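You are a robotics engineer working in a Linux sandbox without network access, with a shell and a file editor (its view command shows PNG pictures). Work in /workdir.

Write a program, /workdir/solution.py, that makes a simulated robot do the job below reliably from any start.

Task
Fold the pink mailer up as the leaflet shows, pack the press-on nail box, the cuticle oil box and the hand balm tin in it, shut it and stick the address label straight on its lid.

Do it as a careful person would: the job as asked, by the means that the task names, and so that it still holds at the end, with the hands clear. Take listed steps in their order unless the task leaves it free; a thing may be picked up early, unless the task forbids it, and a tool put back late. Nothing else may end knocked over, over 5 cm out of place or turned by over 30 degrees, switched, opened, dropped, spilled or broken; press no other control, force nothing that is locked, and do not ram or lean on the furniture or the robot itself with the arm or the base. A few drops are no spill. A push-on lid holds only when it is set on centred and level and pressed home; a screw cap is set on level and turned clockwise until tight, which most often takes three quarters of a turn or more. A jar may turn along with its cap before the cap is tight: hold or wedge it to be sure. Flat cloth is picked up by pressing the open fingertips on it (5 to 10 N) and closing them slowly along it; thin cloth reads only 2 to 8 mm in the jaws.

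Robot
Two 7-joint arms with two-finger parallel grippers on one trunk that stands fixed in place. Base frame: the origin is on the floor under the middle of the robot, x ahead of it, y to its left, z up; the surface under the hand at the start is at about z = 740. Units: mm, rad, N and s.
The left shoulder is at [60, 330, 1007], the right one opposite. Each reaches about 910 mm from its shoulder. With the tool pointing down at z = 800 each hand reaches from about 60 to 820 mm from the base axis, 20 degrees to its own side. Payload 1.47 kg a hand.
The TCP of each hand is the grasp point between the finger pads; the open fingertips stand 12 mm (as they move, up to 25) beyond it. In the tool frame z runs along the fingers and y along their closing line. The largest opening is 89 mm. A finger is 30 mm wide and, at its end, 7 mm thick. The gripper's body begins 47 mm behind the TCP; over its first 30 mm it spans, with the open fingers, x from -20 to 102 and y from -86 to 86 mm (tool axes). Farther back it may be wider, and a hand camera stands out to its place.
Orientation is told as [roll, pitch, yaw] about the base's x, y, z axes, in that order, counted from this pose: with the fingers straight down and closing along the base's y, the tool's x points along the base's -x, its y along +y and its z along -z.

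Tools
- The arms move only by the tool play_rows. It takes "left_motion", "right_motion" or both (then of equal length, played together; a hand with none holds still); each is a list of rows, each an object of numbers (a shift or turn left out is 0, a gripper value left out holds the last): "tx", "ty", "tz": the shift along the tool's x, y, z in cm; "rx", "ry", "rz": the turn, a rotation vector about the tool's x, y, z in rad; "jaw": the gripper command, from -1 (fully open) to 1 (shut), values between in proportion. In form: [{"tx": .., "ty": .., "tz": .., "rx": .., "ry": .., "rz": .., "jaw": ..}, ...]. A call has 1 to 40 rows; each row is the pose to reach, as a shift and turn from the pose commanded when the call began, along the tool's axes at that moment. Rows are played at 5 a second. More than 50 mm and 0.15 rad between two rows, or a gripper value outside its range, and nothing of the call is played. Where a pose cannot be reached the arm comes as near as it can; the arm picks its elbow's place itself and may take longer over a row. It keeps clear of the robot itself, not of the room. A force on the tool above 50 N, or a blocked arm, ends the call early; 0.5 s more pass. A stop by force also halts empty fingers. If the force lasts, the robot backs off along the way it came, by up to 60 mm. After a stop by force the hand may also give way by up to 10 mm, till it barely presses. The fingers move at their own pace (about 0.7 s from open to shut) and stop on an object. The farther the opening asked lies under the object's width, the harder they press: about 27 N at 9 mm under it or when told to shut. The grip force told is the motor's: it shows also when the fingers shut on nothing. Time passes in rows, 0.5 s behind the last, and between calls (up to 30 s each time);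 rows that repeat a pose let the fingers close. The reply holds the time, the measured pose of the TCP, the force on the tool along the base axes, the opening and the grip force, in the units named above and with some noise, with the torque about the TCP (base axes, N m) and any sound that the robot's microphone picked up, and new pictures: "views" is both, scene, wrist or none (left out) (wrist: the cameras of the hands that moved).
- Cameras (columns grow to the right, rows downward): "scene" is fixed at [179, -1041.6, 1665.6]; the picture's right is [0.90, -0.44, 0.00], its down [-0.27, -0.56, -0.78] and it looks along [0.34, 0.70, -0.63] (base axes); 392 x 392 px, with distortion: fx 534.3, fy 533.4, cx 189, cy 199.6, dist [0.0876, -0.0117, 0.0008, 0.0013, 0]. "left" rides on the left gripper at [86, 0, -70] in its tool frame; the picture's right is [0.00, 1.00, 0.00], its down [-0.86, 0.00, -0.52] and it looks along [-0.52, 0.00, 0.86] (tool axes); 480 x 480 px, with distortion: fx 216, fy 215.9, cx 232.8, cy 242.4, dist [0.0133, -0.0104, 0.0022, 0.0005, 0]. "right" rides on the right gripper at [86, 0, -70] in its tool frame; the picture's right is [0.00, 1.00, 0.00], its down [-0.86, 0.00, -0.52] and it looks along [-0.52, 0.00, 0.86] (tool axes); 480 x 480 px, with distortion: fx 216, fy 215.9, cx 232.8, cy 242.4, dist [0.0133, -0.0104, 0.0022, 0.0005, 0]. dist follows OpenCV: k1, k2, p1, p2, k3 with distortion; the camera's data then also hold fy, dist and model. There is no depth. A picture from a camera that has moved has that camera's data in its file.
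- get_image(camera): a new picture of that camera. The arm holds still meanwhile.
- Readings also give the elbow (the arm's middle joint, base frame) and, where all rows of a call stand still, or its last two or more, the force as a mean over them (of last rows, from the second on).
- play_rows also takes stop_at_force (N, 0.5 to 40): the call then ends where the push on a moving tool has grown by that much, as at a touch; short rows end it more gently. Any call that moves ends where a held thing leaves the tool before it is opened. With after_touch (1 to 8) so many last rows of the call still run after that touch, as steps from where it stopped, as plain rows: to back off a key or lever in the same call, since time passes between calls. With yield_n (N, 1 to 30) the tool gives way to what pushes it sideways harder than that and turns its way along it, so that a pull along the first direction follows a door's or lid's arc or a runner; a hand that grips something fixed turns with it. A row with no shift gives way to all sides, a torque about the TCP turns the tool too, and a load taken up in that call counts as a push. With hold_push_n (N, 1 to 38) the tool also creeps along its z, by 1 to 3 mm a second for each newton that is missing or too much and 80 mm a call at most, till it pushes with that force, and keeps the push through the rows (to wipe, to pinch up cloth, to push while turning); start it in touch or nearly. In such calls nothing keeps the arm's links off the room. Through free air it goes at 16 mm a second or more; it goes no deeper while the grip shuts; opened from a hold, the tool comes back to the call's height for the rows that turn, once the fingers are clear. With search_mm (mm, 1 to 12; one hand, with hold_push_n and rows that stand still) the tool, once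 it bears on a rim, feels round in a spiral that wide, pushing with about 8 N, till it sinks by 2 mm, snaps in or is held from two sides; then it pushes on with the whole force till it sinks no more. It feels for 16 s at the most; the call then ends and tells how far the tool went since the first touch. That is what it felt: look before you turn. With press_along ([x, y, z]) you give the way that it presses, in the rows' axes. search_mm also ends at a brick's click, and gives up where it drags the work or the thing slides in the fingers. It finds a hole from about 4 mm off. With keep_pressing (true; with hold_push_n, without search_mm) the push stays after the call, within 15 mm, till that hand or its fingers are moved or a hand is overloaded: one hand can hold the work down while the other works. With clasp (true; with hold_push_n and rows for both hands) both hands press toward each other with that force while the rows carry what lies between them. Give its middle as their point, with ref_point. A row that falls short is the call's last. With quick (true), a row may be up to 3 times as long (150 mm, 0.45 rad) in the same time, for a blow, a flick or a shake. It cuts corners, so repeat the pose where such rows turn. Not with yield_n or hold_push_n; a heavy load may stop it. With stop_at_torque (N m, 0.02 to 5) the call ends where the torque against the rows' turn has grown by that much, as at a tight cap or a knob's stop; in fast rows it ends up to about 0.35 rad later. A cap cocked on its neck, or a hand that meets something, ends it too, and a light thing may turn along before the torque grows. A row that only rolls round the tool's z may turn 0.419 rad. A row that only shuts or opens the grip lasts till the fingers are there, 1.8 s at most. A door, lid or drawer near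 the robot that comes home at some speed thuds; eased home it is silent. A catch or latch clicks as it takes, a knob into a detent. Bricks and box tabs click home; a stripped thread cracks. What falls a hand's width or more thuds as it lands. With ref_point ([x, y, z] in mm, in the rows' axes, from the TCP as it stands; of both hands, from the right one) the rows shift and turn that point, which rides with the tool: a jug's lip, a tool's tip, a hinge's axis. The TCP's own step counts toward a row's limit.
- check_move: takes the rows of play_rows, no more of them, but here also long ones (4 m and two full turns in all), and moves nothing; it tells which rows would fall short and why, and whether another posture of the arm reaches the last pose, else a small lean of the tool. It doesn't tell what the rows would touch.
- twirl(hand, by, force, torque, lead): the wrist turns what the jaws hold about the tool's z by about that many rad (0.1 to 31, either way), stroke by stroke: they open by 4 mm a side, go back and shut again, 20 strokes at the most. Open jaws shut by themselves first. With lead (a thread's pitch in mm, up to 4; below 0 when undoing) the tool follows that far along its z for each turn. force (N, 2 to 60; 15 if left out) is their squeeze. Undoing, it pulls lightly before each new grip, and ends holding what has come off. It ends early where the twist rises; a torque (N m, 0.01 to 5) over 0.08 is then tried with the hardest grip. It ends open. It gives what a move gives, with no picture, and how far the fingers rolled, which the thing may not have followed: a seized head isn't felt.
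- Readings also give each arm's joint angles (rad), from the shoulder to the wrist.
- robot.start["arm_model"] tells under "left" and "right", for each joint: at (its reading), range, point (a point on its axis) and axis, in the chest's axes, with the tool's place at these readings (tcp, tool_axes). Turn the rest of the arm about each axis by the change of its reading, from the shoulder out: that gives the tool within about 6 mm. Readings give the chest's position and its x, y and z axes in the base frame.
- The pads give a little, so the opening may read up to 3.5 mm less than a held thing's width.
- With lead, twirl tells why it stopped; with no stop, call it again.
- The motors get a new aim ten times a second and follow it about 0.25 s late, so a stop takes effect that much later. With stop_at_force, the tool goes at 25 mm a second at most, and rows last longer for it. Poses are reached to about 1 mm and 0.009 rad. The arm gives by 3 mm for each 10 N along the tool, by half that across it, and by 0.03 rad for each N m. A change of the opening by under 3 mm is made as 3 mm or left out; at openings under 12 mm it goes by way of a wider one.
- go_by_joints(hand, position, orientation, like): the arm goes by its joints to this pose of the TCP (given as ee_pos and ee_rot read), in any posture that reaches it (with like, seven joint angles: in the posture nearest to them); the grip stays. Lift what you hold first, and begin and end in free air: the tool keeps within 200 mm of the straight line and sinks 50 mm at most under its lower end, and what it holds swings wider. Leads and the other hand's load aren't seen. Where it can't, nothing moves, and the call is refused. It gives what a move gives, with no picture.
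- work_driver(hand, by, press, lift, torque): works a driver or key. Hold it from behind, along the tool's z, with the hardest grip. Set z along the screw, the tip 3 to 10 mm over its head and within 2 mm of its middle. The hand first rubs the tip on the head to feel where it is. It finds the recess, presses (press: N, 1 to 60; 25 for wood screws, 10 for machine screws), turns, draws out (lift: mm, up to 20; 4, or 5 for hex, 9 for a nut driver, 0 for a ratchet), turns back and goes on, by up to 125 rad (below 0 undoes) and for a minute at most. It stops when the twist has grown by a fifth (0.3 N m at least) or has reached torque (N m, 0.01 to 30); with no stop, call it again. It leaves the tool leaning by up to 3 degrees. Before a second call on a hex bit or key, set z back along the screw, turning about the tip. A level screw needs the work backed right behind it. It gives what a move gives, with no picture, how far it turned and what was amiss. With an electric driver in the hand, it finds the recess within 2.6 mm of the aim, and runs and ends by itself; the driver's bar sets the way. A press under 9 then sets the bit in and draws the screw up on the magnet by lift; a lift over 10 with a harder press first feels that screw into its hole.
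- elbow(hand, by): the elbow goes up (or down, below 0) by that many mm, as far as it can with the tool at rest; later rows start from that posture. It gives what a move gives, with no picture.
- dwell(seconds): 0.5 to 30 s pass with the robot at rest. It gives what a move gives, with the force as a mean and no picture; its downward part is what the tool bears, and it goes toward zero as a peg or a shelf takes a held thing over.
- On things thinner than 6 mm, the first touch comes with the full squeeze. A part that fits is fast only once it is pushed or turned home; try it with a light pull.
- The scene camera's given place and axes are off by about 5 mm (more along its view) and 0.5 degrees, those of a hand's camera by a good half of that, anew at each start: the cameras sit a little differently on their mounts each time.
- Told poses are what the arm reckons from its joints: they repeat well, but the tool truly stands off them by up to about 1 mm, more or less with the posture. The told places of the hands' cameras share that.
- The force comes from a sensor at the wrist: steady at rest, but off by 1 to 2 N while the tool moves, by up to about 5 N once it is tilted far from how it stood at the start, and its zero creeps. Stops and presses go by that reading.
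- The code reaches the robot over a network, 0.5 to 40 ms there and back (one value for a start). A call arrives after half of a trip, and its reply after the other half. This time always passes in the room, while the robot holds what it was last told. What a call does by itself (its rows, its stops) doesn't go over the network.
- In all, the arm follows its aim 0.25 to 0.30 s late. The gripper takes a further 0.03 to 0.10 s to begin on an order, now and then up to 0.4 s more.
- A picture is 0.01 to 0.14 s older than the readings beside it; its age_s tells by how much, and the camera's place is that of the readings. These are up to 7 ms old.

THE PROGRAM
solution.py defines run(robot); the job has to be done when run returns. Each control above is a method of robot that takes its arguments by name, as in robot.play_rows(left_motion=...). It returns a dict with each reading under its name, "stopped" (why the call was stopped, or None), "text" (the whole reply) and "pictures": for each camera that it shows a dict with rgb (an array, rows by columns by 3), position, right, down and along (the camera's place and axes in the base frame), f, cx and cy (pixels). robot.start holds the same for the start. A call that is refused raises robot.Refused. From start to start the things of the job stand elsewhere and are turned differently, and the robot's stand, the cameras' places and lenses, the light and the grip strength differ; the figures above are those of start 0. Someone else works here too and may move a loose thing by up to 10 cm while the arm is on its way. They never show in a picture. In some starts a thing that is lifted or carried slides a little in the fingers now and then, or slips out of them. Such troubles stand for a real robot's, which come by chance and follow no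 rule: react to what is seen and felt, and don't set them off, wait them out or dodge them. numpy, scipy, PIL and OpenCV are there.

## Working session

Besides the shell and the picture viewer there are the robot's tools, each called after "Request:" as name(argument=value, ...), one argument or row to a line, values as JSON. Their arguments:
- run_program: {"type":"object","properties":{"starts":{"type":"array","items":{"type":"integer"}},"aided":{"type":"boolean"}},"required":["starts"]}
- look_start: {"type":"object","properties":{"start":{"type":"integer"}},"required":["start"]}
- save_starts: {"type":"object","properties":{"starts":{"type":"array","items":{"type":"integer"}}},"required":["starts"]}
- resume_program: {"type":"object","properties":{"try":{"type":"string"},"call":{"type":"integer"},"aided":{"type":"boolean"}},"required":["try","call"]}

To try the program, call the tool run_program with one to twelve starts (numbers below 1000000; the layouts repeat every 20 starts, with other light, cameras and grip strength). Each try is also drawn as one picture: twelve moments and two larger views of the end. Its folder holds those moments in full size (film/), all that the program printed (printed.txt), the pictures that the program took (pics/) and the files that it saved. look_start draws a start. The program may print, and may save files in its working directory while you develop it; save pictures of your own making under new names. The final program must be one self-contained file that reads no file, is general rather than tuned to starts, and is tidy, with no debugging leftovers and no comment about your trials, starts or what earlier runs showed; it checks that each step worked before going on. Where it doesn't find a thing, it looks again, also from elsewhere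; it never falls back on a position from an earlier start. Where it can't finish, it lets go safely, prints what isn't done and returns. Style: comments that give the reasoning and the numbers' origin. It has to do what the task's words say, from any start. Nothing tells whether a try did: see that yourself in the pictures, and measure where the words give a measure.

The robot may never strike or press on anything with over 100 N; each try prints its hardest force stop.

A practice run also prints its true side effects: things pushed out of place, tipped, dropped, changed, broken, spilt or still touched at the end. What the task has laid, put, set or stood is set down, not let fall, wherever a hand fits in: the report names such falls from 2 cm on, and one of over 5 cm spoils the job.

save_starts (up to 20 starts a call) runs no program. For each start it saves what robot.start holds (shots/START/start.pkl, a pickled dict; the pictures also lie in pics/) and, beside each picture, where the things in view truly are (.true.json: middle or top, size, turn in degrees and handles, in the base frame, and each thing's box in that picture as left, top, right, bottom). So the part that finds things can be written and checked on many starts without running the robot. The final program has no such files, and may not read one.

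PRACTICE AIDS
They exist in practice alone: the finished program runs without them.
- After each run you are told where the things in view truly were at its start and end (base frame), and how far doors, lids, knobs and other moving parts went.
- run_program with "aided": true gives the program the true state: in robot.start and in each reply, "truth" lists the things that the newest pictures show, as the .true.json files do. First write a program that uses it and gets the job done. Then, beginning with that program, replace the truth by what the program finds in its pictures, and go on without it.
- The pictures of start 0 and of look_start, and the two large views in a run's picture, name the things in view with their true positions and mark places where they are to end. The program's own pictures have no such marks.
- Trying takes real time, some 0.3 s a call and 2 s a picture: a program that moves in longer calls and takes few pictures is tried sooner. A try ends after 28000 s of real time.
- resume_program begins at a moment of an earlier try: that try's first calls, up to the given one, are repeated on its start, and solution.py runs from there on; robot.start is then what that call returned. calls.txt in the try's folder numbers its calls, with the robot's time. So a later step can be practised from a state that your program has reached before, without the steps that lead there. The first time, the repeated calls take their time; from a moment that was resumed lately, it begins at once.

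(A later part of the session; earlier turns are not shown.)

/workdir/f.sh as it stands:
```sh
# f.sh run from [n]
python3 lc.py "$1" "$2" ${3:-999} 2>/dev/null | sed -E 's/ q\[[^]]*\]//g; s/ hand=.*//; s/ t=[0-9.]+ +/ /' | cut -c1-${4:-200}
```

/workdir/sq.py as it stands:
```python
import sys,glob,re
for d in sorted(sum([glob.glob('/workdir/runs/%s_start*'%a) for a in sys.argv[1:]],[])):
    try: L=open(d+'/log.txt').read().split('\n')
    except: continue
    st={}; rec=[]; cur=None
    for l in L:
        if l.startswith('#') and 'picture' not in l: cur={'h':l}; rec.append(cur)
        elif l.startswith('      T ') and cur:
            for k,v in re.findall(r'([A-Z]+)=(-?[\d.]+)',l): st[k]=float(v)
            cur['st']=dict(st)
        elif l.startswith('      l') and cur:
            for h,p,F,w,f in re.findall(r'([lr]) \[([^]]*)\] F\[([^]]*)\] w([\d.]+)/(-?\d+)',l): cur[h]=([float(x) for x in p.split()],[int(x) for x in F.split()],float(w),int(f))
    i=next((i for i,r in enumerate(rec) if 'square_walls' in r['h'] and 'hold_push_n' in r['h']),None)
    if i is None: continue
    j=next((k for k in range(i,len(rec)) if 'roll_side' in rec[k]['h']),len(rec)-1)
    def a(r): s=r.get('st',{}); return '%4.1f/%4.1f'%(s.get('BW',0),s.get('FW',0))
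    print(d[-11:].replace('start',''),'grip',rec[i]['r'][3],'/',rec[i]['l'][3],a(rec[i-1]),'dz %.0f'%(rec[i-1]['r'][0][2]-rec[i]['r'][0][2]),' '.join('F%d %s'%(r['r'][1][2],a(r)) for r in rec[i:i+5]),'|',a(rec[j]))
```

```bash
cd /workdir; sh f.sh 091_170 "==== STEP 4" 150 220
```

```text
==== STEP 4 fold the right ears in call 80
#81 take_wall:900/inspect/hover/fly l2   |l[460 191 994] F[1 0 0] w88.7/0 |r[434 -140 799] F[0 0 1] w3.2/21 T BW=56.0 FW=88.5 LBE=81.4 LFE=84.1 (493 -100 742 -90 1)
#82 take_wall:900/inspect/hover/turn:274 go_by_joints 
#83 take_wall:900/inspect/fly l4   |l[471 43 951] F[0 0 -1] w88.7/0
FIT pink mailer agree 552 like 0.99 [0.98, 0.99] x=491.9 y=-98.7 yaw=-89.8 front=88.8 ERR [-1.1  1.3  0.2]
#86 take_wall:904/fly l4   |l[431 -40 850] F[1 0 0] w69.6/0
#87 take_wall:905 l11   |l[433 -59 799] F[3 0 0] w2.9/21 |r[434 -140 799] F[-3 0 1] w3.2/22 T BW=56.1 FW=89.0 LFE=84.0 (492 -100 742 -90 1)
#88 let_go:933/grip r4   |r[434 -140 799] F[0 0 0] w24.9/0 T BW=56.2 FW=88.5 (492 -100 743 -90 1)
#89 let_go:934 r2   |r[434 -163 865] F[0 0 0] w24.9/0 T BW=56.3 FW=88.4
ROOM [493.7 -90.  740.4]
#90 slide:803 l3   |l[435 -50 800] F[1 1 1] w3.2/21 T BW=56.4 FW=88.1 LBE=81.3 (495 -91 743 -90 1)
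#91 fold_ears:1049/inspect/hover/fly r6   |r[464 -380 995] F[-1 0 0] w88.7/0 T BW=56.5 FW=88.2 L=6.9 (495 -92 743 -90 1)
#92 fold_ears:1049/inspect/hover/turn:274 go_by_joints 
#93 fold_ears:1049/inspect/fly r4   |r[474 -230 950] F[0 0 0] w88.7/0 T BW=56.8 FW=88.1
FIT pink mailer agree 480 like 0.99 [0.98, 0.99] x=493.7 y=-91.7 yaw=-89.5 back=53.7 lid=6.8 front=88.6 ERR [-1.3  0.3  0.5]
#96 fold_ears:1062/fly r4   |r[407 -219 857] F[-1 0 0] w0.0/19 T BW=56.9 FW=88.2
#97 fold_ears:1063 r26   |r[462 -218 848] F[0 0 0] w0.0/19 T BW=57.2 FW=88.4 RFE=84.3 (495 -91 743 -90 1)
#98 fold_ears:1065 r7   |r[587 -239 763] F[-1 -1 0] w0.0/20 T RBE=5.3 RFE=84.2
#99 fold_ears:1066 r25   |r[511 -252 853] F[-1 -1 0] w0.0/19 T FW=88.3 RBE=83.4
#100 fold_ears:1069/inspect/fly r5   |r[475 -326 950] F[0 0 0] w88.7/0 T BW=56.0
FIT pink mailer agree 429 like 0.99 [0.97, 0.99] x=493.2 y=-90.8 yaw=-89.7 back=54.9 lid=7.0 ERR [-1.8  0.2  0.3]
==== STEP 5 roll the left side wall call 102
ROOM [ 493.7 -105.   740.4]
#103 slide:803 l3   |l[436 -65 800] F[1 -1 0] w3.2/22 T BW=56.2 FW=88.0 (495 -106 743 -90 1)
#104 square_walls:1085/inspect/fly r1   |r[474 -339 950] F[-1 0 0] w88.7/0 T FW=88.1
FIT pink mailer agree 441 like 0.99 [0.98, 1.0] x=493.7 y=-105.7 yaw=-90.2 back=55.0 lid=7.8 front=88.7 ERR [-1.3  0.3 -0.2]
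#107 square_walls:1095/fly r5   |r[559 -205 856] F[-1 0 0] w30.4/0 T BW=56.4 FW=88.0 L=6.8
#108 square_walls:1096 r7   |r[542 -200 803] F[-1 -1 1] w2.9/21 T BW=56.2 FW=88.1 RBE=90.0 (495 -105 743 -90 1)
#109 square_walls:1099 r7   |r[510 -200 787] F[-1 0 0] w2.9/21 T BW=88.9 FW=88.2 RBE=90.2
#110 square_walls:1100 r5   |r[524 -200 797] F[-1 -1 0] w2.9/21 T BW=73.2 FW=88.0 RBE=90.0 (496 -105 743 -90 1)
#111 square_walls:1101/grip r4   |r[524 -200 797] F[-1 0 0] w26.1/0 T BW=69.0 RBE=83.5 (495 -106 743 -90 1)
#112 square_walls:1102 r6   |r[498 -201 795] F[-1 0 1] w3.2/21 T BW=67.8 FW=87.9 RBE=89.4 RFE=89.4
#113 square_walls:1105 r17 push=38  |l[436 -63 798] F[4 -1 -3] w3.2/21 |r[502 -197 768] F[-2 -3 33] w3.2/21 T BW=75.4 FW=91.1 RBE=90.8 RFE=91.2 (495 -103 742 -89 0)
#114 square_walls:1111 r13 push=35  |l[435 -63 799] F[1 2 -2] w3.2/21 |r[505 -197 768] F[-7 -4 37] w3.2/21 T BW=75.6 FW=88.9 (496 -103 742 -89 1)
#115 ease:299 r1   |r[504 -199 768] F[3 1 12] w3.2/22 T BW=75.3 FW=88.5 RBE=90.7 RFE=90.9 (495 -104 743 -89 1)
#116 let_go:933/grip l4   |l[436 -65 800] F[1 0 0] w24.9/0 T BW=75.0 FW=88.0 RBE=90.5 RFE=90.7 (495 -104 741 -90 0)
#117 let_go:934 l2   |l[435 -40 866] F[1 0 0] w24.9/0
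#118 square_walls:1118/inspect/hover/fly l6   |l[464 185 995] F[0 0 0] w88.7/0
#119 square_walls:1118/inspect/hover/turn:274 go_by_joints 
#120 square_walls:1118/inspect/fly l4   |l[474 35 950] F[1 0 0] w88.7/0 T (495 -104 742 -90 0)
FIT pink mailer agree 450 like 0.98 [0.99, 0.98] x=493.9 y=-103.9 yaw=-89.4 back=85.1 lid=-10.1 ERR [-1.1  0.1  0.6]
#123 lean_lid_back:1131/fly l4   |l[502 -53 949] F[0 0 -1] w0.0/20 T (495 -104 741 -90 0)
#124 lean_lid_back:1132 l17   |l[505 -53 920] F[0 0 -1] w0.0/19 T L=4.8 RFE=90.6
#125 roll_side:1148/inspect/fly l4   |l[472 36 950] F[1 0 0] w88.7/0
FIT pink mailer agree 366 like 0.98 [0.99, 0.98] x=493.8 y=-103.5 yaw=-89.3 back=81.0 lid=-6.6 front=87.9 ERR [-1.2  0.5  0.7]
#128 roll_side:1155/fly l7   |l[475 176 848] F[0 -1 1] w0.0/19 |r[503 -199 768] F[0 1 15] w2.9/21
#129 roll_side:1159 l5r5   |l[477 120 767] F[1 0 0] w0.0/20 T FW=87.8 LIW=5.7 LOW=11.5 LWT=6.4 (495 -104 742 -90 0)
#130 roll_side:1161 l29   |l[477 90 836] F[1 -1 1] w0.0/20 T BW=74.9 FW=87.9 LIW=32.3 LOW=47.1 LWT=28.9 RBE=90.3 RFE=90.5 (494 -104 741 -90 0)
#131 roll_side:1164 l25   |l[480 -21 796] F[-4 7 26] w33.9/12 T LBE=92.2 LFE=90.2 LIW=104.9 LOW=90.4 LWT=35.9 RBE=90.4 RFE=90.6
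#132 roll_side:1168 l13   |l[479 -21 786] F[-1 -4 9] w36.8/3 T FW=88.0 LBE=89.3 LFE=89.5 LIW=108.8 LOW=89.1 LWT=37.7 RBE=90.3 RFE=90.5
#133 roll_side:1168 l13   |l[478 -15 784] F[0 -4 6] w36.8/2 T LIW=109.9 LOW=89.2 LWT=42.5 RFE=90.4 (494 -103 741 -90 0)
#134 roll_side:1169 l6   |l[478 -9 834] F[0 0 0] w0.0/18 T LBE=81.5 LFE=84.1 LIW=82.1 LOW=38.5 LWT=35.2 RBE=90.2 RFE=90.3 (494 -102 741 -90 0)
#135 roll_side:1171/press l6 push=15 keepFalse  |l[478 -14 831] F[-3 -1 15] w0.0/18 T LBE=89.5 LIW=84.5 LOW=41.2 LWT=35.8
#136 roll_side:1171/press l6 push=25 keepFalse  |l[478 -18 830] F[-4 -3 25] w0.0/18 T LBE=97.5 LFE=84.2 LIW=84.7 LOW=44.8 RBE=90.1
#137 roll_side:1171/press l6 push=35 keepFalse  |l[478 -22 829] F[-5 -5 34] w0.0/18 T LBE=106.2 LFE=84.8 LIW=84.9 LOW=48.5 LWT=35.7
#138 roll_side:1174 l3   |l[478 3 833] F[0 0 0] w36.0/0 T LBE=81.0 LFE=84.1 LIW=66.1 LOW=39.9 LWT=29.6
TROUBLE the left wall did not lock
#141 clear_hands:762/grip l4   |l[477 4 833] F[0 0 -1] w58.0/0 T LIW=63.8 LOW=40.0 LWT=29.1
#142 clear_hands:763 l2   |l[478 3 903] F[0 0 0] w58.0/0 T BW=79.4 FW=87.9 (494 -102 742 -90 0)
#143 clear_hands:764/hover/fly l5   |l[460 187 995] F[0 0 0] w88.7/0 T FW=87.8 L=4.9 (494 -102 741 -90 0)
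#144 clear_hands:764/hover/turn:274 go_by_joints 
#145 clear_hands:762/grip r4   |r[503 -197 769] F[-1 0 2] w24.9/0 T BW=69.0 FW=40.2 L=5.0 RBE=83.5 RFE=84.2
#146 clear_hands:763 r2   |r[506 -200 831] F[-1 0 0] w24.9/0
#147 clear_hands:764/hover/fly r6   |r[467 -394 994] F[-1 0 0] w88.7/0 T LFE=84.0
#148 clear_hands:764/hover/turn:274 go_by_joints 
SEARCH pink mailer score 0.66 moved [-3.  0.] ERR [-3.2 -1.5  0.7] ([494.0, -102.0, 741.0], 0)
SEARCH pink mailer score 0.74 moved [-3.  0.] ERR [-3.2 -1.5  0.7] ([494.0, -102.0, 741.0], 0)
SEARCH pink mailer score 0.66 moved [0. 3.] ERR [-3.2  1.5  0.7] ([494.0, -102.0, 741.0], 0)
SEARCH pink mailer score 0.74 moved [0. 0.] ERR [-3.2 -1.5  0.7] ([494.0, -102.0, 741.0], 0)
FIT pink mailer agree 687 like 0.95 [0.94, 0.96] x=493.8 y=-103.0 yaw=-90.2 front=36.4 back=69.2 lid=6.3 ERR [-0.2 -1.  -0.2]
==== STEP 5 roll the left side wall call 152
#153 take_wall:900/inspect/fly l4   |l[475 38 951] F[0 0 -1] w88.7/0
FIT pink mailer agree 663 like 0.94 [0.94, 0.96] x=494.2 y=-102.6 yaw=-90.3 front=35.6 ERR [ 0.2 -0.6 -0.3]
#156 take_wall:904/fly l4   |l[403 -45 826] F[1 0 0] w69.9/0
#157 take_wall:905 l11   |l[436 -63 800] F[1 0 1] w2.9/21 T BW=65.5 FW=81.7 LFE=83.9 LIW=63.7 LOW=40.5 LWT=29.0 RBE=83.4 RFE=84.1 (495 -103 750 -90 8)
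#158 set_down:890 l10 stop_at_force=3 !! stopped in row 10 (left hand): touch |l[436 -63 784] F[0 0 1] w2.9/21 T BW=65.2 FW=89.5 LFE=85.2 L=5.4 (495 -103 742 -90 0)
#159 ease:299 l1   T BW=65.1 FW=89.2 LFE=84.8 (494 -103 742 -90 0)
ROOM [ 493.7 -100.   740.4]
#160 slide:803 l3   |l[436 -60 785] F[0 -1 1] w3.2/21 T BW=64.9 FW=88.9 LFE=84.5 L=5.5 (495 -100 742 -90 1)
#161 square_walls:1085/inspect/hover/fly r1   |r[464 -390 995] F[-1 0 0] w88.7/0 T LFE=84.6 LIW=63.6
#162 square_walls:1085/inspect/hover/turn:274 go_by_joints 
#163 square_walls:1085/inspect/fly r2   |r[473 -336 950] F[-1 0 0] w88.7/0 T FW=89.2 LFE=84.9
FIT pink mailer agree 360 like 0.9 [0.98, 0.87] x=493.3 y=-99.4 yaw=-90.2 back=64.7 lid=4.2 front=88.3 ERR [-1.7  0.6 -0.2]
#166 square_walls:1095/fly r4   |r[538 -198 855] F[-1 0 0] w29.6/0 T FW=89.1 LFE=84.8 L=5.8 (494 -101 742 -90 0)
#167 square_walls:1096 r7   |r[531 -195 800] F[-2 0 0] w2.9/21 T BW=63.4 FW=89.3 LFE=85.0 RBE=90.1 (494 -100 742 -90 0)
#168 square_walls:1099 r7   |r[509 -194 787] F[0 -1 0] w2.9/21 T BW=86.2 FW=89.5 LFE=85.3 RBE=90.6
#169 square_walls:1100 r5   |r[524 -194 797] F[-1 -1 0] w2.9/20 T BW=70.7 FW=89.3 LFE=84.9 (495 -100 742 -90 0)
#170 square_walls:1101/grip r4   |r[524 -194 797] F[-1 0 0] w26.1/0 T BW=68.0 RBE=83.5 (494 -101 742 -90 0)
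#171 square_walls:1102 r6   |r[498 -194 795] F[0 -1 0] w3.2/21 T RBE=90.7 RFE=90.7 (494 -100 742 -90 0)
#172 square_walls:1105 r17 push=38  |l[434 -60 784] F[1 3 0] w3.2/22 |r[502 -192 768] F[-2 -4 34] w3.2/21 T BW=75.9 FW=90.8 LFE=86.7 RBE=91.4 RFE=91.7 (494 -98 742 -89 0)
#173 square_walls:1111 r13 push=35  |r[505 -192 767] F[-7 -6 36] w2.9/21 T BW=76.0 FW=89.0 LFE=84.6 RBE=91.3
#174 ease:299 r1   |r[505 -193 768] F[4 1 12] w3.2/22 T BW=75.7 FW=88.7 LFE=84.3 RBE=91.2 RFE=91.5 (494 -99 742 -89 0)
#175 let_go:933/grip l4   |l[433 -60 785] F[1 0 0] w24.9/0 T BW=75.4 FW=88.1 LFE=84.1 RBE=91.1 RFE=91.4 (493 -99 742 -89 0)
#176 let_go:934 l2   |l[434 -36 850] F[0 0 0] w24.9/0
#177 square_walls:1118/inspect/hover/fly l7   |l[470 189 994] F[0 0 0] w88.7/0 T BW=75.3 FW=88.0 LBE=81.4 L=5.9
#178 square_walls:1118/inspect/hover/turn:274 go_by_joints 
#179 square_walls:1118/inspect/fly l4   |l[474 41 950] F[0 0 -1] w88.7/0 |r[503 -193 768] F[1 -1 15] w3.2/21 T RFE=91.4 (493 -99 741 -89 0)
FIT pink mailer agree 261 like 0.97 [0.97, 0.97] x=492.0 y=-99.6 yaw=-88.8 back=84.2 lid=-10.4 ERR [-1.  -0.6  0.2]
#182 lean_lid_back:1131/fly l4   |l[500 -49 950] F[0 0 -2] w0.0/20 T (493 -99 742 -89 0)
#183 lean_lid_back:1132 l17   |l[502 -50 921] F[0 0 -1] w0.0/19 T L=4.9
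#184 roll_side:1148/inspect/fly l4   |l[469 39 951] F[0 0 0] w88.7/0 T (493 -99 741 -89 0)
FIT pink mailer agree 303 like 0.98 [0.97, 0.98] x=492.7 y=-99.7 yaw=-89.0 back=81.4 lid=-6.8 front=87.9 ERR [-0.3 -0.7 -0. ]
#187 roll_side:1155/fly l7   |l[473 179 848] F[1 -1 0] w0.0/19 T LWT=28.9
#188 roll_side:1164 l26   |l[478 -16 794] F[-4 7 22] w33.9/12 T FW=88.1 LBE=92.0 LFE=90.0 LIW=107.0 LOW=90.4 LWT=35.7 RBE=91.2
#189 roll_side:1168 l13   |l[476 -16 785] F[0 -3 6] w36.5/2 T LBE=89.3 LFE=89.5 LIW=109.3 LOW=89.2 LWT=38.5
#190 roll_side:1168 l13   |l[476 -9 783] F[0 -3 4] w36.8/2 T LIW=110.3 LOW=89.3 LWT=43.3 RBE=91.1 RFE=91.3 (492 -98 741 -89 0)
#191 roll_side:1169 l6   |l[476 -6 835] F[1 0 0] w0.0/18 T LBE=81.5 LFE=84.1 LIW=82.1 LOW=39.4 LWT=34.4 RFE=91.2 (492 -98 741 -90 0)
#192 roll_side:1171/press l6 push=15 keepFalse  |l[476 -10 831] F[-2 -1 14] w0.0/18 T LBE=89.5 LIW=85.2 LOW=41.7 LWT=35.1
#193 roll_side:1171/press l6 push=25 keepFalse  |l[476 -14 830] F[-3 -3 25] w0.0/18 T LBE=97.2 LFE=84.3 LIW=85.3 LOW=45.0 RBE=91.0
#194 roll_side:1171/press l6 push=35 keepFalse  |l[477 -18 829] F[-6 -5 35] w0.0/18 T LBE=106.7 LFE=85.0 LIW=85.7 LOW=49.2 LWT=34.7
#195 roll_side:1174 l3   |l[475 7 832] F[0 0 -1] w36.0/1 T LBE=81.3 LFE=84.1 LIW=66.4 LOW=41.2 LWT=29.1 RBE=91.1
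TROUBLE the left wall did not lock
#198 clear_hands:762/grip l4   |l[475 7 833] F[0 0 0] w58.0/0 T LIW=66.0 RBE=91.0 (492 -98 742 -90 0)
#199 clear_hands:763 l2   |l[475 6 903] F[0 0 -1] w58.0/0 T BW=79.6 FW=88.0
#200 clear_hands:764/hover/fly l5   |l[457 190 995] F[0 0 -1] w88.7/0
#201 clear_hands:764/hover/turn:274 go_by_joints 
#202 clear_hands:762/grip r4   |r[502 -192 769] F[0 -1 2] w24.9/0 T BW=68.9 FW=40.7 L=5.1 RBE=83.5 RFE=84.2 (492 -96 741 -90 0)
#203 clear_hands:763 r2   |r[506 -195 830] F[-1 0 0] w24.9/0
#204 clear_hands:764/hover/fly r6   |r[467 -391 996] F[-1 0 0] w88.7/0 T LFE=84.0 LIW=65.9
#205 clear_hands:764/hover/turn:274 go_by_joints 
SEARCH pink mailer score 0.67 moved [-3.  6.] ERR [-2.3  2.3  1. ] ([492.0, -96.0, 741.0], 0)
SEARCH pink mailer score 0.73 moved [-3.  3.] ERR [-2.3 -0.7  1. ] ([492.0, -96.0, 741.0], 0)
SEARCH pink mailer score 0.67 moved [-3.  3.] ERR [-5.3  5.3 -3. ] ([492.0, -96.0, 741.0], 0)
SEARCH pink mailer score 0.74 moved [ 0. -3.] ERR [-2.3 -0.7  1. ] ([492.0, -96.0, 741.0], 0)
FIT pink mailer agree 684 like 0.95 [0.95, 0.96] x=492.1 y=-96.5 yaw=-89.8 front=37.1 back=69.7 lid=5.2 ERR [ 0.1 -0.5  0.2]
==== STEP 5 roll the left side wall call 209
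#210 take_wall:900/inspect/fly l4   |l[472 43 950] F[0 0 0] w88.7/0
FIT pink mailer agree 672 like 0.95 [0.95, 0.96] x=492.8 y=-96.1 yaw=-90.1 front=35.3 ERR [ 0.8 -0.1 -0.1]
#213 take_wall:904/fly l4   |l[402 -38 825] F[0 0 0] w69.9/0
#214 take_wall:905 l11   |l[434 -57 800] F[1 0 0] w2.9/22 T BW=65.1 FW=80.9 LFE=83.9 LIW=65.7 LOW=41.7 LWT=29.0 RBE=83.3 RFE=84.1 (493 -98 751 -90 9)
#215 set_down:890 l10 stop_at_force=3 !! stopped in row 10 (left hand): touch |l[435 -57 782] F[1 0 1] w2.9/21 T BW=64.5 FW=89.4 LFE=85.2 L=5.5 (494 -98 742 -90 0)
#216 ease:299 l1   T BW=64.4 FW=89.2 LFE=85.1
ROOM [ 493.7 -100.   740.4]
#217 slide:803 l3   |l[435 -61 783] F[0 0 1] w2.9/21 T BW=64.2 LBE=81.2 L=5.6 (494 -102 742 -90 0)
#218 square_walls:1085/inspect/hover/fly r1   |r[464 -390 995] F[-2 0 0] w88.4/0 T FW=89.4 LFE=85.3 (495 -102 742 -90 0)
#219 square_walls:1085/inspect/hover/turn:274 go_by_joints 
#220 square_walls:1085/inspect/fly r2   |r[474 -336 950] F[-1 0 0] w88.4/0 T FW=89.3
FIT pink mailer agree 366 like 0.88 [0.98, 0.84] x=493.5 y=-101.3 yaw=-89.9 back=64.9 lid=3.5 front=88.6 ERR [-1.5  0.7  0.1]
#223 square_walls:1095/fly r4   |r[539 -200 855] F[-1 0 0] w29.6/0 T FW=89.4 L=5.7
#224 square_walls:1096 r7   |r[531 -196 800] F[-1 -1 0] w2.9/20 T BW=63.6 FW=89.5 LFE=85.3 RBE=90.2
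#225 square_walls:1099 r7   |r[510 -196 787] F[-1 -1 0] w2.9/21 T BW=86.0 FW=90.0 LFE=85.9 RBE=90.5 (495 -101 742 -90 0)
#226 square_walls:1100 r5   |r[524 -196 797] F[-1 -1 0] w2.9/21 T BW=70.8 FW=89.5 LFE=85.3 RBE=90.2
#227 square_walls:1101/grip r4   |r[524 -196 798] F[-1 0 0] w26.1/0 T BW=69.0 LFE=85.4 RBE=83.5 (495 -102 742 -90 0)
#228 square_walls:1102 r6   |r[498 -196 795] F[-1 -1 0] w3.2/21 T RBE=90.3 RFE=90.4
#229 square_walls:1105 r17 push=38  |r[502 -194 768] F[-3 -4 32] w2.9/20 T FW=90.3 LFE=86.3 RBE=91.3 RFE=91.6 (494 -100 742 -89 0)
#230 square_walls:1111 r13 push=35  |l[435 -60 782] F[0 4 -1] w3.2/22 |r[505 -193 768] F[-8 -5 36] w3.2/21 T BW=87.0 FW=88.8 LFE=84.6 RFE=91.5 (495 -100 742 -89 0)
#231 ease:299 r1   |r[505 -195 768] F[2 1 12] w3.2/21 T BW=86.7 FW=88.5 LFE=84.3 RBE=91.2 RFE=91.3 (495 -101 742 -89 1)
#232 let_go:933/grip l4   |l[435 -61 784] F[1 0 0] w24.9/0 T BW=86.2 FW=87.8 LFE=84.1 RBE=91.0 RFE=91.1 (495 -101 742 -89 0)
#233 let_go:934 l2   |l[434 -37 848] F[1 0 0] w24.9/0 T BW=86.1 FW=87.7 RFE=91.0
#234 square_walls:1118/inspect/hover/fly l7   |l[464 189 996] F[0 0 -1] w88.7/0 T LBE=81.6 L=-6.0 RBE=90.9
```

```bash
cd /workdir; sh f.sh 091_170 "#234" 40 220; python3 sq.py 091 079 080
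```

```text
#234 square_walls:1118/inspect/hover/fly l7   |l[464 189 996] F[0 0 -1] w88.7/0 |r[504 -195 768] F[1 0 13] w3.2/20 T BW=86.1 FW=87.7 LBE=81.6 L=-6.0 RBE=90.9 RFE=91.0 (495 -101 742 -89 0)
#235 square_walls:1118/inspect/hover/turn:274 go_by_joints 
#236 square_walls:1118/inspect/fly l4   |l[473 38 951] F[0 0 -1] w88.7/0
FIT pink mailer agree 267 like 0.98 [0.98, 0.98] x=493.4 y=-101.0 yaw=-88.7 back=87.3 lid=-9.0 ERR [-0.6 -0.   0.3]
#239 lean_lid_back:1131/fly l4   |l[501 -51 949] F[0 0 -1] w0.0/18
#240 lean_lid_back:1132 l17   |l[504 -51 920] F[0 0 -1] w0.0/18 T L=-6.3 RBE=90.8 RFE=90.9
#241 roll_side:1148/inspect/fly l4   |l[471 39 950] F[0 0 0] w88.4/0
FIT pink mailer agree 264 like 0.97 [0.98, 0.97] x=492.9 y=-101.0 yaw=-88.7 back=86.0 lid=-7.2 front=88.0 ERR [-1.1  0.   0.3]
#244 roll_side:1155/fly l7   |l[472 178 848] F[1 0 0] w0.0/20 T LWT=28.9 L=-6.2
#245 roll_side:1164 l26   |l[476 -15 782] F[0 1 2] w29.6/1 T FW=87.6 LBE=89.4 LFE=89.5 LIW=107.5 LOW=89.2 LWT=48.4 (494 -101 741 -89 0)
#246 roll_side:1168 l13   |l[476 -12 779] F[0 -1 0] w36.5/0 T FW=87.7 LFE=89.4 LIW=110.7 LOW=88.6 LWT=46.7 RBE=90.9 RFE=91.0 (494 -102 742 -89 0)
#247 roll_side:1168 l13   |l[476 -7 779] F[1 -1 0] w36.5/0 T LFE=89.5 LIW=114.1 LOW=89.1 LWT=47.8 RBE=90.8 (493 -101 741 -89 0)
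#248 roll_side:1169 l6   |l[475 -7 835] F[1 0 0] w0.0/18 T LBE=83.7 LFE=85.0 LIW=79.2 LOW=51.3 LWT=32.1 RFE=90.9 (494 -101 742 -89 0)
#249 roll_side:1171/press l6 push=15 keepFalse  |l[476 -10 826] F[-3 1 16] w0.0/18 T LBE=89.4 LFE=85.2 LIW=85.9 LOW=53.0 LWT=34.4 (494 -101 741 -89 0)
#250 roll_side:1171/press l6 push=25 keepFalse  |l[476 -10 826] F[-4 2 23] w0.0/18 T LBE=91.0 LFE=88.9 LIW=87.6 LOW=53.9 LWT=32.8
#251 roll_side:1171/press l6 push=35 keepFalse  |l[476 -12 826] F[-6 5 33] w0.0/18 T LBE=98.0 LFE=99.6 LIW=90.0 LOW=55.8 LWT=30.1
#252 roll_side:1174 l3   |l[475 -1 836] F[0 0 0] w36.0/0 T LBE=83.8 LFE=85.1 LIW=82.0 LOW=51.8 LWT=30.9 (494 -101 742 -89 0)
TROUBLE the left wall did not lock
#255 clear_hands:762/grip l4   |l[475 -1 836] F[0 0 0] w58.0/0 T LFE=85.0 LIW=70.4 LOW=51.7 LWT=29.6
#256 clear_hands:763 l2   |l[475 -2 907] F[0 1 0] w58.0/0 T BW=86.0 FW=87.6
#257 clear_hands:764/hover/fly l5   |l[456 188 995] F[1 0 -1] w88.7/0 T LBE=83.7 L=-6.4
#258 clear_hands:764/hover/turn:274 go_by_joints 
#259 clear_hands:762/grip r4   |r[504 -194 769] F[-1 1 3] w24.9/0 T BW=68.1 FW=40.9 LBE=81.4 RBE=83.5 RFE=84.2 (494 -104 741 -90 0)
#260 clear_hands:763 r2   |r[505 -197 830] F[-1 0 0] w24.9/0 T BW=68.0
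#261 clear_hands:764/hover/fly r6   |r[470 -392 996] F[-1 0 1] w88.4/0 T LFE=84.0 LOW=51.3 LWT=29.5
#262 clear_hands:764/hover/turn:274 go_by_joints 

79_106 grip 21 / 21 67.7/88.2 dz 27 F32 89.8/89.7 F37 89.1/88.6 F12 88.6/88.2 F12 87.9/87.5 F12 87.8/87.4 | 87.3/87.3
79_109 grip 19 / 19 67.4/88.2 dz 27 F32 86.8/90.0 F39 86.5/88.3 F11 86.1/87.9 F11 85.4/87.0 F11 85.3/86.9 | 85.3/86.9
79_111 grip 20 / 19 67.9/88.1 dz 27 F32 88.8/91.0 F37 88.4/88.7 F10 88.0/88.3 F10 87.3/87.5 F10 87.3/87.5 | 87.3/87.4
79_113 grip 25 / 25 68.6/88.5 dz 27 F34 92.3/90.7 F37 91.5/88.9 F13 91.1/88.4 F14 90.2/87.4 F14 90.2/87.4 | 90.2/87.4
79_114 grip 25 / 25 67.5/85.2 dz 27 F31 89.1/89.8 F39 88.7/88.4 F12 88.4/88.0 F10 87.2/86.4 F11 87.2/86.4 | 87.2/86.4
79_115 grip 25 / 25 67.4/88.1 dz 27 F33 91.1/91.3 F37 91.2/89.2 F12 90.8/88.7 F12 90.2/88.0 F12 90.1/87.9 | 90.0/87.8
79_117 grip 18 / 18 67.4/83.4 dz 27 F35 84.7/89.3 F39 84.4/88.3 F14 84.1/87.9 F11 83.2/86.4 F11 83.2/86.3 | 83.1/86.3
79_122 grip 25 / 26 67.4/88.5 dz 23 F26 87.8/92.3 F37 92.1/90.3 F10 91.5/89.6 F10 91.4/89.5 F10 91.4/89.5 | 91.2/89.3
079_83 grip 23 / 23 67.5/88.3 dz 26 F33 86.1/91.9 F38 86.2/89.8 F12 85.7/89.3 F13 85.2/88.6 F13 85.2/88.6 | 85.3/88.7
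079_87 grip 25 / 25 68.2/88.2 dz 25 F28 92.0/92.3 F36 91.9/90.1 F10 91.1/89.2 F10 91.1/89.2 F11 91.1/89.2 | 90.8/88.7
079_90 grip 25 / 25 67.0/88.3 dz 27 F30 90.1/91.3 F36 90.0/89.0 F12 89.5/88.6 F12 89.1/88.2 F12 89.1/88.2 | 88.8/88.0
079_92 grip 24 / 25 67.9/88.9 dz 25 F25 91.6/92.3 F38 91.9/90.0 F8 91.2/89.3 F8 91.1/89.2 F8 91.0/89.1 | 90.7/88.6
91_167 grip 19 / 20 67.7/88.2 dz 26 F33 84.0/91.0 F39 84.0/88.8 F10 83.5/88.3 F10 83.0/87.6 F10 83.0/87.6 | 83.0/87.5
91_170 grip 21 / 21 67.8/87.9 dz 27 F33 75.4/91.1 F37 75.6/88.9 F12 75.3/88.5 F12 75.0/88.0 F12 75.0/88.0 | 75.0/87.9
91_175 grip 25 / 25 67.5/88.5 dz 27 F33 91.9/92.0 F37 91.7/89.7 F13 91.2/89.2 F13 90.8/88.7 F14 90.8/88.7 | 90.6/88.6
91_176 grip 24 / 24 67.8/88.4 dz 26 F33 91.5/91.7 F39 91.6/89.5 F11 91.1/88.9 F12 90.5/88.2 F11 90.5/88.2 | 90.3/88.0
```

```bash
cd /workdir; sh f.sh 091_167 "==== STEP 5" 75 220
```

```text
==== STEP 5 roll the left side wall call 101
ROOM [420.8 -65.  740.2]
#102 slide:803 l9   |l[362 -23 799] F[1 0 1] w3.1/19 |r[392 -177 951] F[0 0 0] w88.8/0 T BW=55.9 FW=88.3 LBE=81.9 LFE=83.6 RBE=82.8 RFE=84.2 (421 -64 742 -90 1)
#103 square_walls:1085/inspect/fly r3   |r[401 -300 950] F[0 0 0] w88.8/0 T FW=88.5
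FIT pink mailer agree 456 like 0.98 [0.95, 1.0] x=420.4 y=-64.7 yaw=-90.1 back=57.0 lid=1.5 front=88.1 ERR [-0.6 -0.7 -0.1]
#106 square_walls:1095/fly r5   |r[482 -162 856] F[0 0 0] w30.0/0 T L=4.9
#107 square_walls:1096 r7   |r[466 -159 803] F[0 0 0] w2.9/19 T BW=55.7 FW=88.4 LFE=83.5 RBE=89.8
#108 square_walls:1099 r7   |r[437 -159 787] F[0 0 0] w2.9/19 T BW=86.8 RBE=90.1
#109 square_walls:1100 r5   |r[450 -159 797] F[0 0 0] w2.9/19 T BW=71.0 FW=88.5 RBE=89.8
#110 square_walls:1101/grip r4   |r[450 -159 797] F[0 0 0] w25.9/0 T BW=68.5 FW=88.4 RBE=82.9 (421 -65 743 -90 1)
#111 square_walls:1102 r6   |r[425 -159 795] F[-1 0 0] w3.1/20 T BW=67.7 FW=88.2 RBE=89.4 RFE=89.3 (421 -64 743 -90 1)
#112 square_walls:1105 r17 push=38  |l[362 -22 798] F[3 -1 -2] w3.1/20 |r[428 -156 769] F[0 -2 33] w3.1/19 T BW=84.0 FW=91.0 RBE=90.8 RFE=91.1 (421 -62 742 -89 0)
#113 square_walls:1111 r13 push=35  |l[360 -22 798] F[0 3 -2] w3.1/19 |r[430 -156 768] F[-6 -5 39] w3.1/19 T FW=88.8 RBE=91.0
#114 ease:299 r1   |r[430 -158 769] F[3 2 10] w3.1/19 T BW=83.5 FW=88.3 RBE=90.8 RFE=90.7 (421 -64 743 -90 1)
#115 let_go:933/grip l4   |l[362 -23 799] F[0 0 0] w24.8/0 T BW=83.0 FW=87.6 RBE=90.4 RFE=90.3 (421 -64 742 -90 0)
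#116 let_go:934 l2   |l[362 1 865] F[0 0 0] w24.8/0 T (421 -64 741 -90 0)
#117 square_walls:1118/inspect/hover/fly l6   |l[390 226 995] F[0 0 0] w88.8/0 T FW=87.5 RBE=90.3 (420 -64 741 -90 0)
#118 square_walls:1118/inspect/hover/turn:274 go_by_joints 
#119 square_walls:1118/inspect/fly l4   |l[400 75 950] F[1 0 0] w88.8/0
FIT pink mailer agree 504 like 0.99 [0.99, 0.99] x=420.6 y=-63.8 yaw=-89.9 back=85.6 lid=-8.4 ERR [0.6 0.2 0.1]
#122 lean_lid_back:1131/fly l4   |l[429 -14 949] F[0 0 0] w0.0/18 T RBE=90.2
#123 lean_lid_back:1132 l17   |l[432 -14 920] F[0 0 0] w0.0/18 T L=-1.6 RFE=90.1 (420 -64 741 -90 0)
#124 roll_side:1148/inspect/fly l4   |l[400 76 950] F[0 0 0] w88.8/0
FIT pink mailer agree 528 like 0.99 [1.0, 0.99] x=420.8 y=-63.6 yaw=-90.1 back=82.7 lid=-5.4 front=87.9 ERR [ 0.8  0.4 -0.1]
#127 roll_side:1155/fly l7   |l[406 215 847] F[0 0 0] w0.0/18
#128 roll_side:1159 l5r5   |l[405 160 767] F[0 1 0] w0.0/17 |r[429 -160 769] F[0 -2 12] w2.9/19 T BW=83.1 LIW=5.4 LOW=10.7 LWT=6.1 RBE=89.9 RFE=89.9 (420 -64 742 -90 1)
#129 roll_side:1161 l29   |l[405 130 835] F[0 0 0] w0.0/18 T BW=83.6 LFE=84.4 LIW=13.5 LOW=47.1 LWT=41.3 (420 -64 741 -90 0)
#130 roll_side:1164 l25   |l[406 22 781] F[0 -2 1] w30.8/1 T FW=87.8 LBE=89.3 LFE=89.4 LIW=70.1 LOW=88.6 LWT=87.1
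#131 roll_side:1168 l13   |l[405 26 778] F[0 0 0] w36.4/0 T FW=87.7 LBE=89.5 LFE=89.5 LIW=106.4 LOW=89.8 LWT=72.6 (420 -65 741 -90 0)
#132 roll_side:1168 l13   |l[406 32 778] F[0 0 0] w36.4/0 T FW=87.6 LIW=105.2 LOW=89.7 LWT=73.8 RFE=89.8 (421 -64 741 -90 0)
#133 roll_side:1169 l6   |l[407 31 835] F[0 0 0] w0.0/16
#134 roll_side:1171/press l6 push=15 keepFalse !! heard: click, click |l[407 29 827] F[-2 4 16] w0.0/16 T LBE=90.9 LFE=90.2 LIW=99.3 LOW=90.5 LWT=79.9
#135 roll_side:1174 l3   |l[406 33 848] F[1 0 0] w36.0/0 T LBE=89.5 LFE=89.5 LIW=99.2 LOW=89.6 LWT=80.0
#136 roll_side:1178 l2   |l[405 32 794] F[0 0 0] w36.0/0 T FW=87.7
#137 roll_side:1179/grip l5   |l[405 31 794] F[0 -3 0] w9.6/22 T LIW=100.3 LOW=89.7 LWT=80.1 RBE=89.8 (420 -64 742 -90 0)
#138 roll_side:1182/grip r4   |r[428 -159 769] F[-1 1 2] w29.5/0 T RBE=82.9 RFE=84.3 (422 -63 742 -90 0)
#139 roll_side:1183 r2   |l[406 32 794] F[0 0 0] w9.6/22 |r[427 -160 847] F[0 0 0] w30.0/0
==== STEP 6 roll the right side wall call 139
ROOM [420.8  40.  740.2]
#140 slide:803 l8   |l[405 135 794] F[0 0 0] w9.6/22 T BW=87.1 (421 41 742 -90 0)
#141 roll_side:1148/inspect/fly r4   |r[401 -99 950] F[0 0 0] w88.8/0 T BW=87.2 L=-1.7
FIT pink mailer agree 384 like 0.99 [0.99, 0.99] x=421.6 y=41.2 yaw=-89.9 back=86.4 lid=-1.4 front=86.8 ERR [0.6 0.2 0.1]
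#144 roll_side:1155/fly r7   |r[407 -237 848] F[0 0 0] w0.0/16 T BW=87.3
#145 roll_side:1159 r5l5   |l[406 142 794] F[-1 16 5] w9.6/22 |r[411 -188 768] F[0 -14 5] w0.0/17 T LBE=90.0 LFE=90.0 LIW=100.2 LOW=90.4 RIW=13.0 RWT=11.6 (423 49 741 -90 0)
#146 roll_side:1161 r29   |l[405 134 794] F[0 0 0] w9.6/22 |r[407 -152 836] F[0 0 0] w0.0/16 T LBE=89.6 LFE=89.6 LIW=100.3 LOW=90.0 RIW=55.5 ROW=30.3 RWT=2.7 (421 40 742 -90 0)
#147 roll_side:1164 r25   |r[407 -44 783] F[-1 -2 4] w29.5/3 T LBE=89.7 LFE=89.7 LOW=90.1 RBE=90.0 RFE=90.0 RIW=139.6 ROW=90.4 RWT=12.4 (421 41 742 -90 0)
#148 roll_side:1168 r13   |r[407 -48 779] F[0 1 0] w36.0/1 T LBE=89.6 LFE=89.6 LOW=89.9 RBE=89.4 RFE=89.4 RIW=121.3 ROW=89.0 RWT=34.2 (421 40 742 -90 0)
#149 roll_side:1168 r13   |r[407 -53 779] F[0 1 1] w36.4/1 T LIW=100.2 RBE=89.5 RFE=89.5 RIW=120.5 ROW=89.4 RWT=40.4
#150 roll_side:1169 r6   |r[407 -53 835] F[0 0 0] w0.0/16 T LIW=100.3 LOW=90.0 RBE=84.9 RFE=85.1 RIW=85.0 ROW=50.6 RWT=27.0 (421 41 742 -90 0)
#151 roll_side:1171/press r6 push=15 keepFalse  |r[407 -52 826] F[-2 -3 14] w0.0/16 T RBE=89.5 RFE=89.4 RIW=92.6 ROW=49.4 RWT=28.9 (421 41 741 -90 0)
#152 roll_side:1171/press r6 push=25 keepFalse  |r[407 -50 826] F[-5 -5 24] w0.0/16 T RBE=98.7 RFE=98.7 ROW=50.7 RWT=28.8
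#153 roll_side:1171/press r6 push=35 keepFalse  |r[407 -49 826] F[-6 -5 34] w0.0/16 T RBE=108.9 RFE=109.0 RIW=92.7 ROW=52.2 RWT=28.5
#154 roll_side:1174 r3   |r[407 -58 837] F[0 0 0] w36.0/0 T RBE=85.1 RFE=85.1 RIW=74.1 ROW=50.7 RWT=25.1 (421 41 742 -90 0)
TROUBLE the right wall did not lock
#157 clear_hands:762/grip l4   |l[405 135 794] F[1 0 0] w31.6/0 T LBE=89.5 LFE=89.5 LIW=99.4 LOW=89.6 LWT=79.8 ROW=50.6 (421 40 741 -90 0)
#158 clear_hands:763 l2   |l[406 135 864] F[1 0 0] w31.6/0
#159 clear_hands:764/hover/fly l6   |l[390 331 995] F[0 0 0] w88.8/0 T BW=87.9 FW=88.0
#160 clear_hands:764/hover/turn:274 go_by_joints 
#161 clear_hands:762/grip r4   |r[406 -58 838] F[0 0 0] w58.0/0
#162 clear_hands:763 r2   |r[407 -58 908] F[0 0 0] w58.0/0
#163 clear_hands:764/hover/fly r5   |r[391 -250 996] F[0 0 0] w88.8/0
#164 clear_hands:764/hover/turn:274 go_by_joints 
SEARCH pink mailer score 0.93 moved [-3.  3.] ERR [-2.4  4.2  0.1] ([421.0, 40.0, 741.0], 0)
SEARCH pink mailer score 0.92 moved [0. 0.] ERR [0.6 1.2 0.1] ([421.0, 40.0, 741.0], 0)
SEARCH pink mailer score 0.93 moved [-3.  3.] ERR [-2.4  4.2  0.1] ([421.0, 40.0, 741.0], 0)
SEARCH pink mailer score 0.92 moved [0. 0.] ERR [0.6 1.2 0.1] ([421.0, 40.0, 741.0], 0)
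FIT pink mailer agree 870 like 0.97 [0.98, 0.97] x=420.8 y=42.1 yaw=-89.9 lid=-0.4 ERR [-0.2  2.1  0.1]
==== STEP 6 roll the right side wall call 168
#169 take_side:922/inspect/hover/fly l1  
#170 take_side:922/inspect/hover/turn:274 go_by_joints 
#171 take_side:922/inspect/fly l4   |l[401 182 951] F[1 0 0] w88.8/0
FIT pink mailer agree 663 like 0.99 [1.0, 0.98] x=422.1 y=40.8 yaw=-89.8 lid=0.9 ERR [1.1 0.8 0.2]
#174 take_side:924/fly l4   |l[406 136 864] F[1 0 0] w35.5/0
#175 take_side:925 l2   |l[407 136 795] F[1 0 0] w35.5/0
#176 take_side:926/grip l5   |l[407 136 795] F[0 0 0] w9.6/22 T LIW=100.2 LOW=89.8 LWT=80.2 (421 42 742 -90 0)
```

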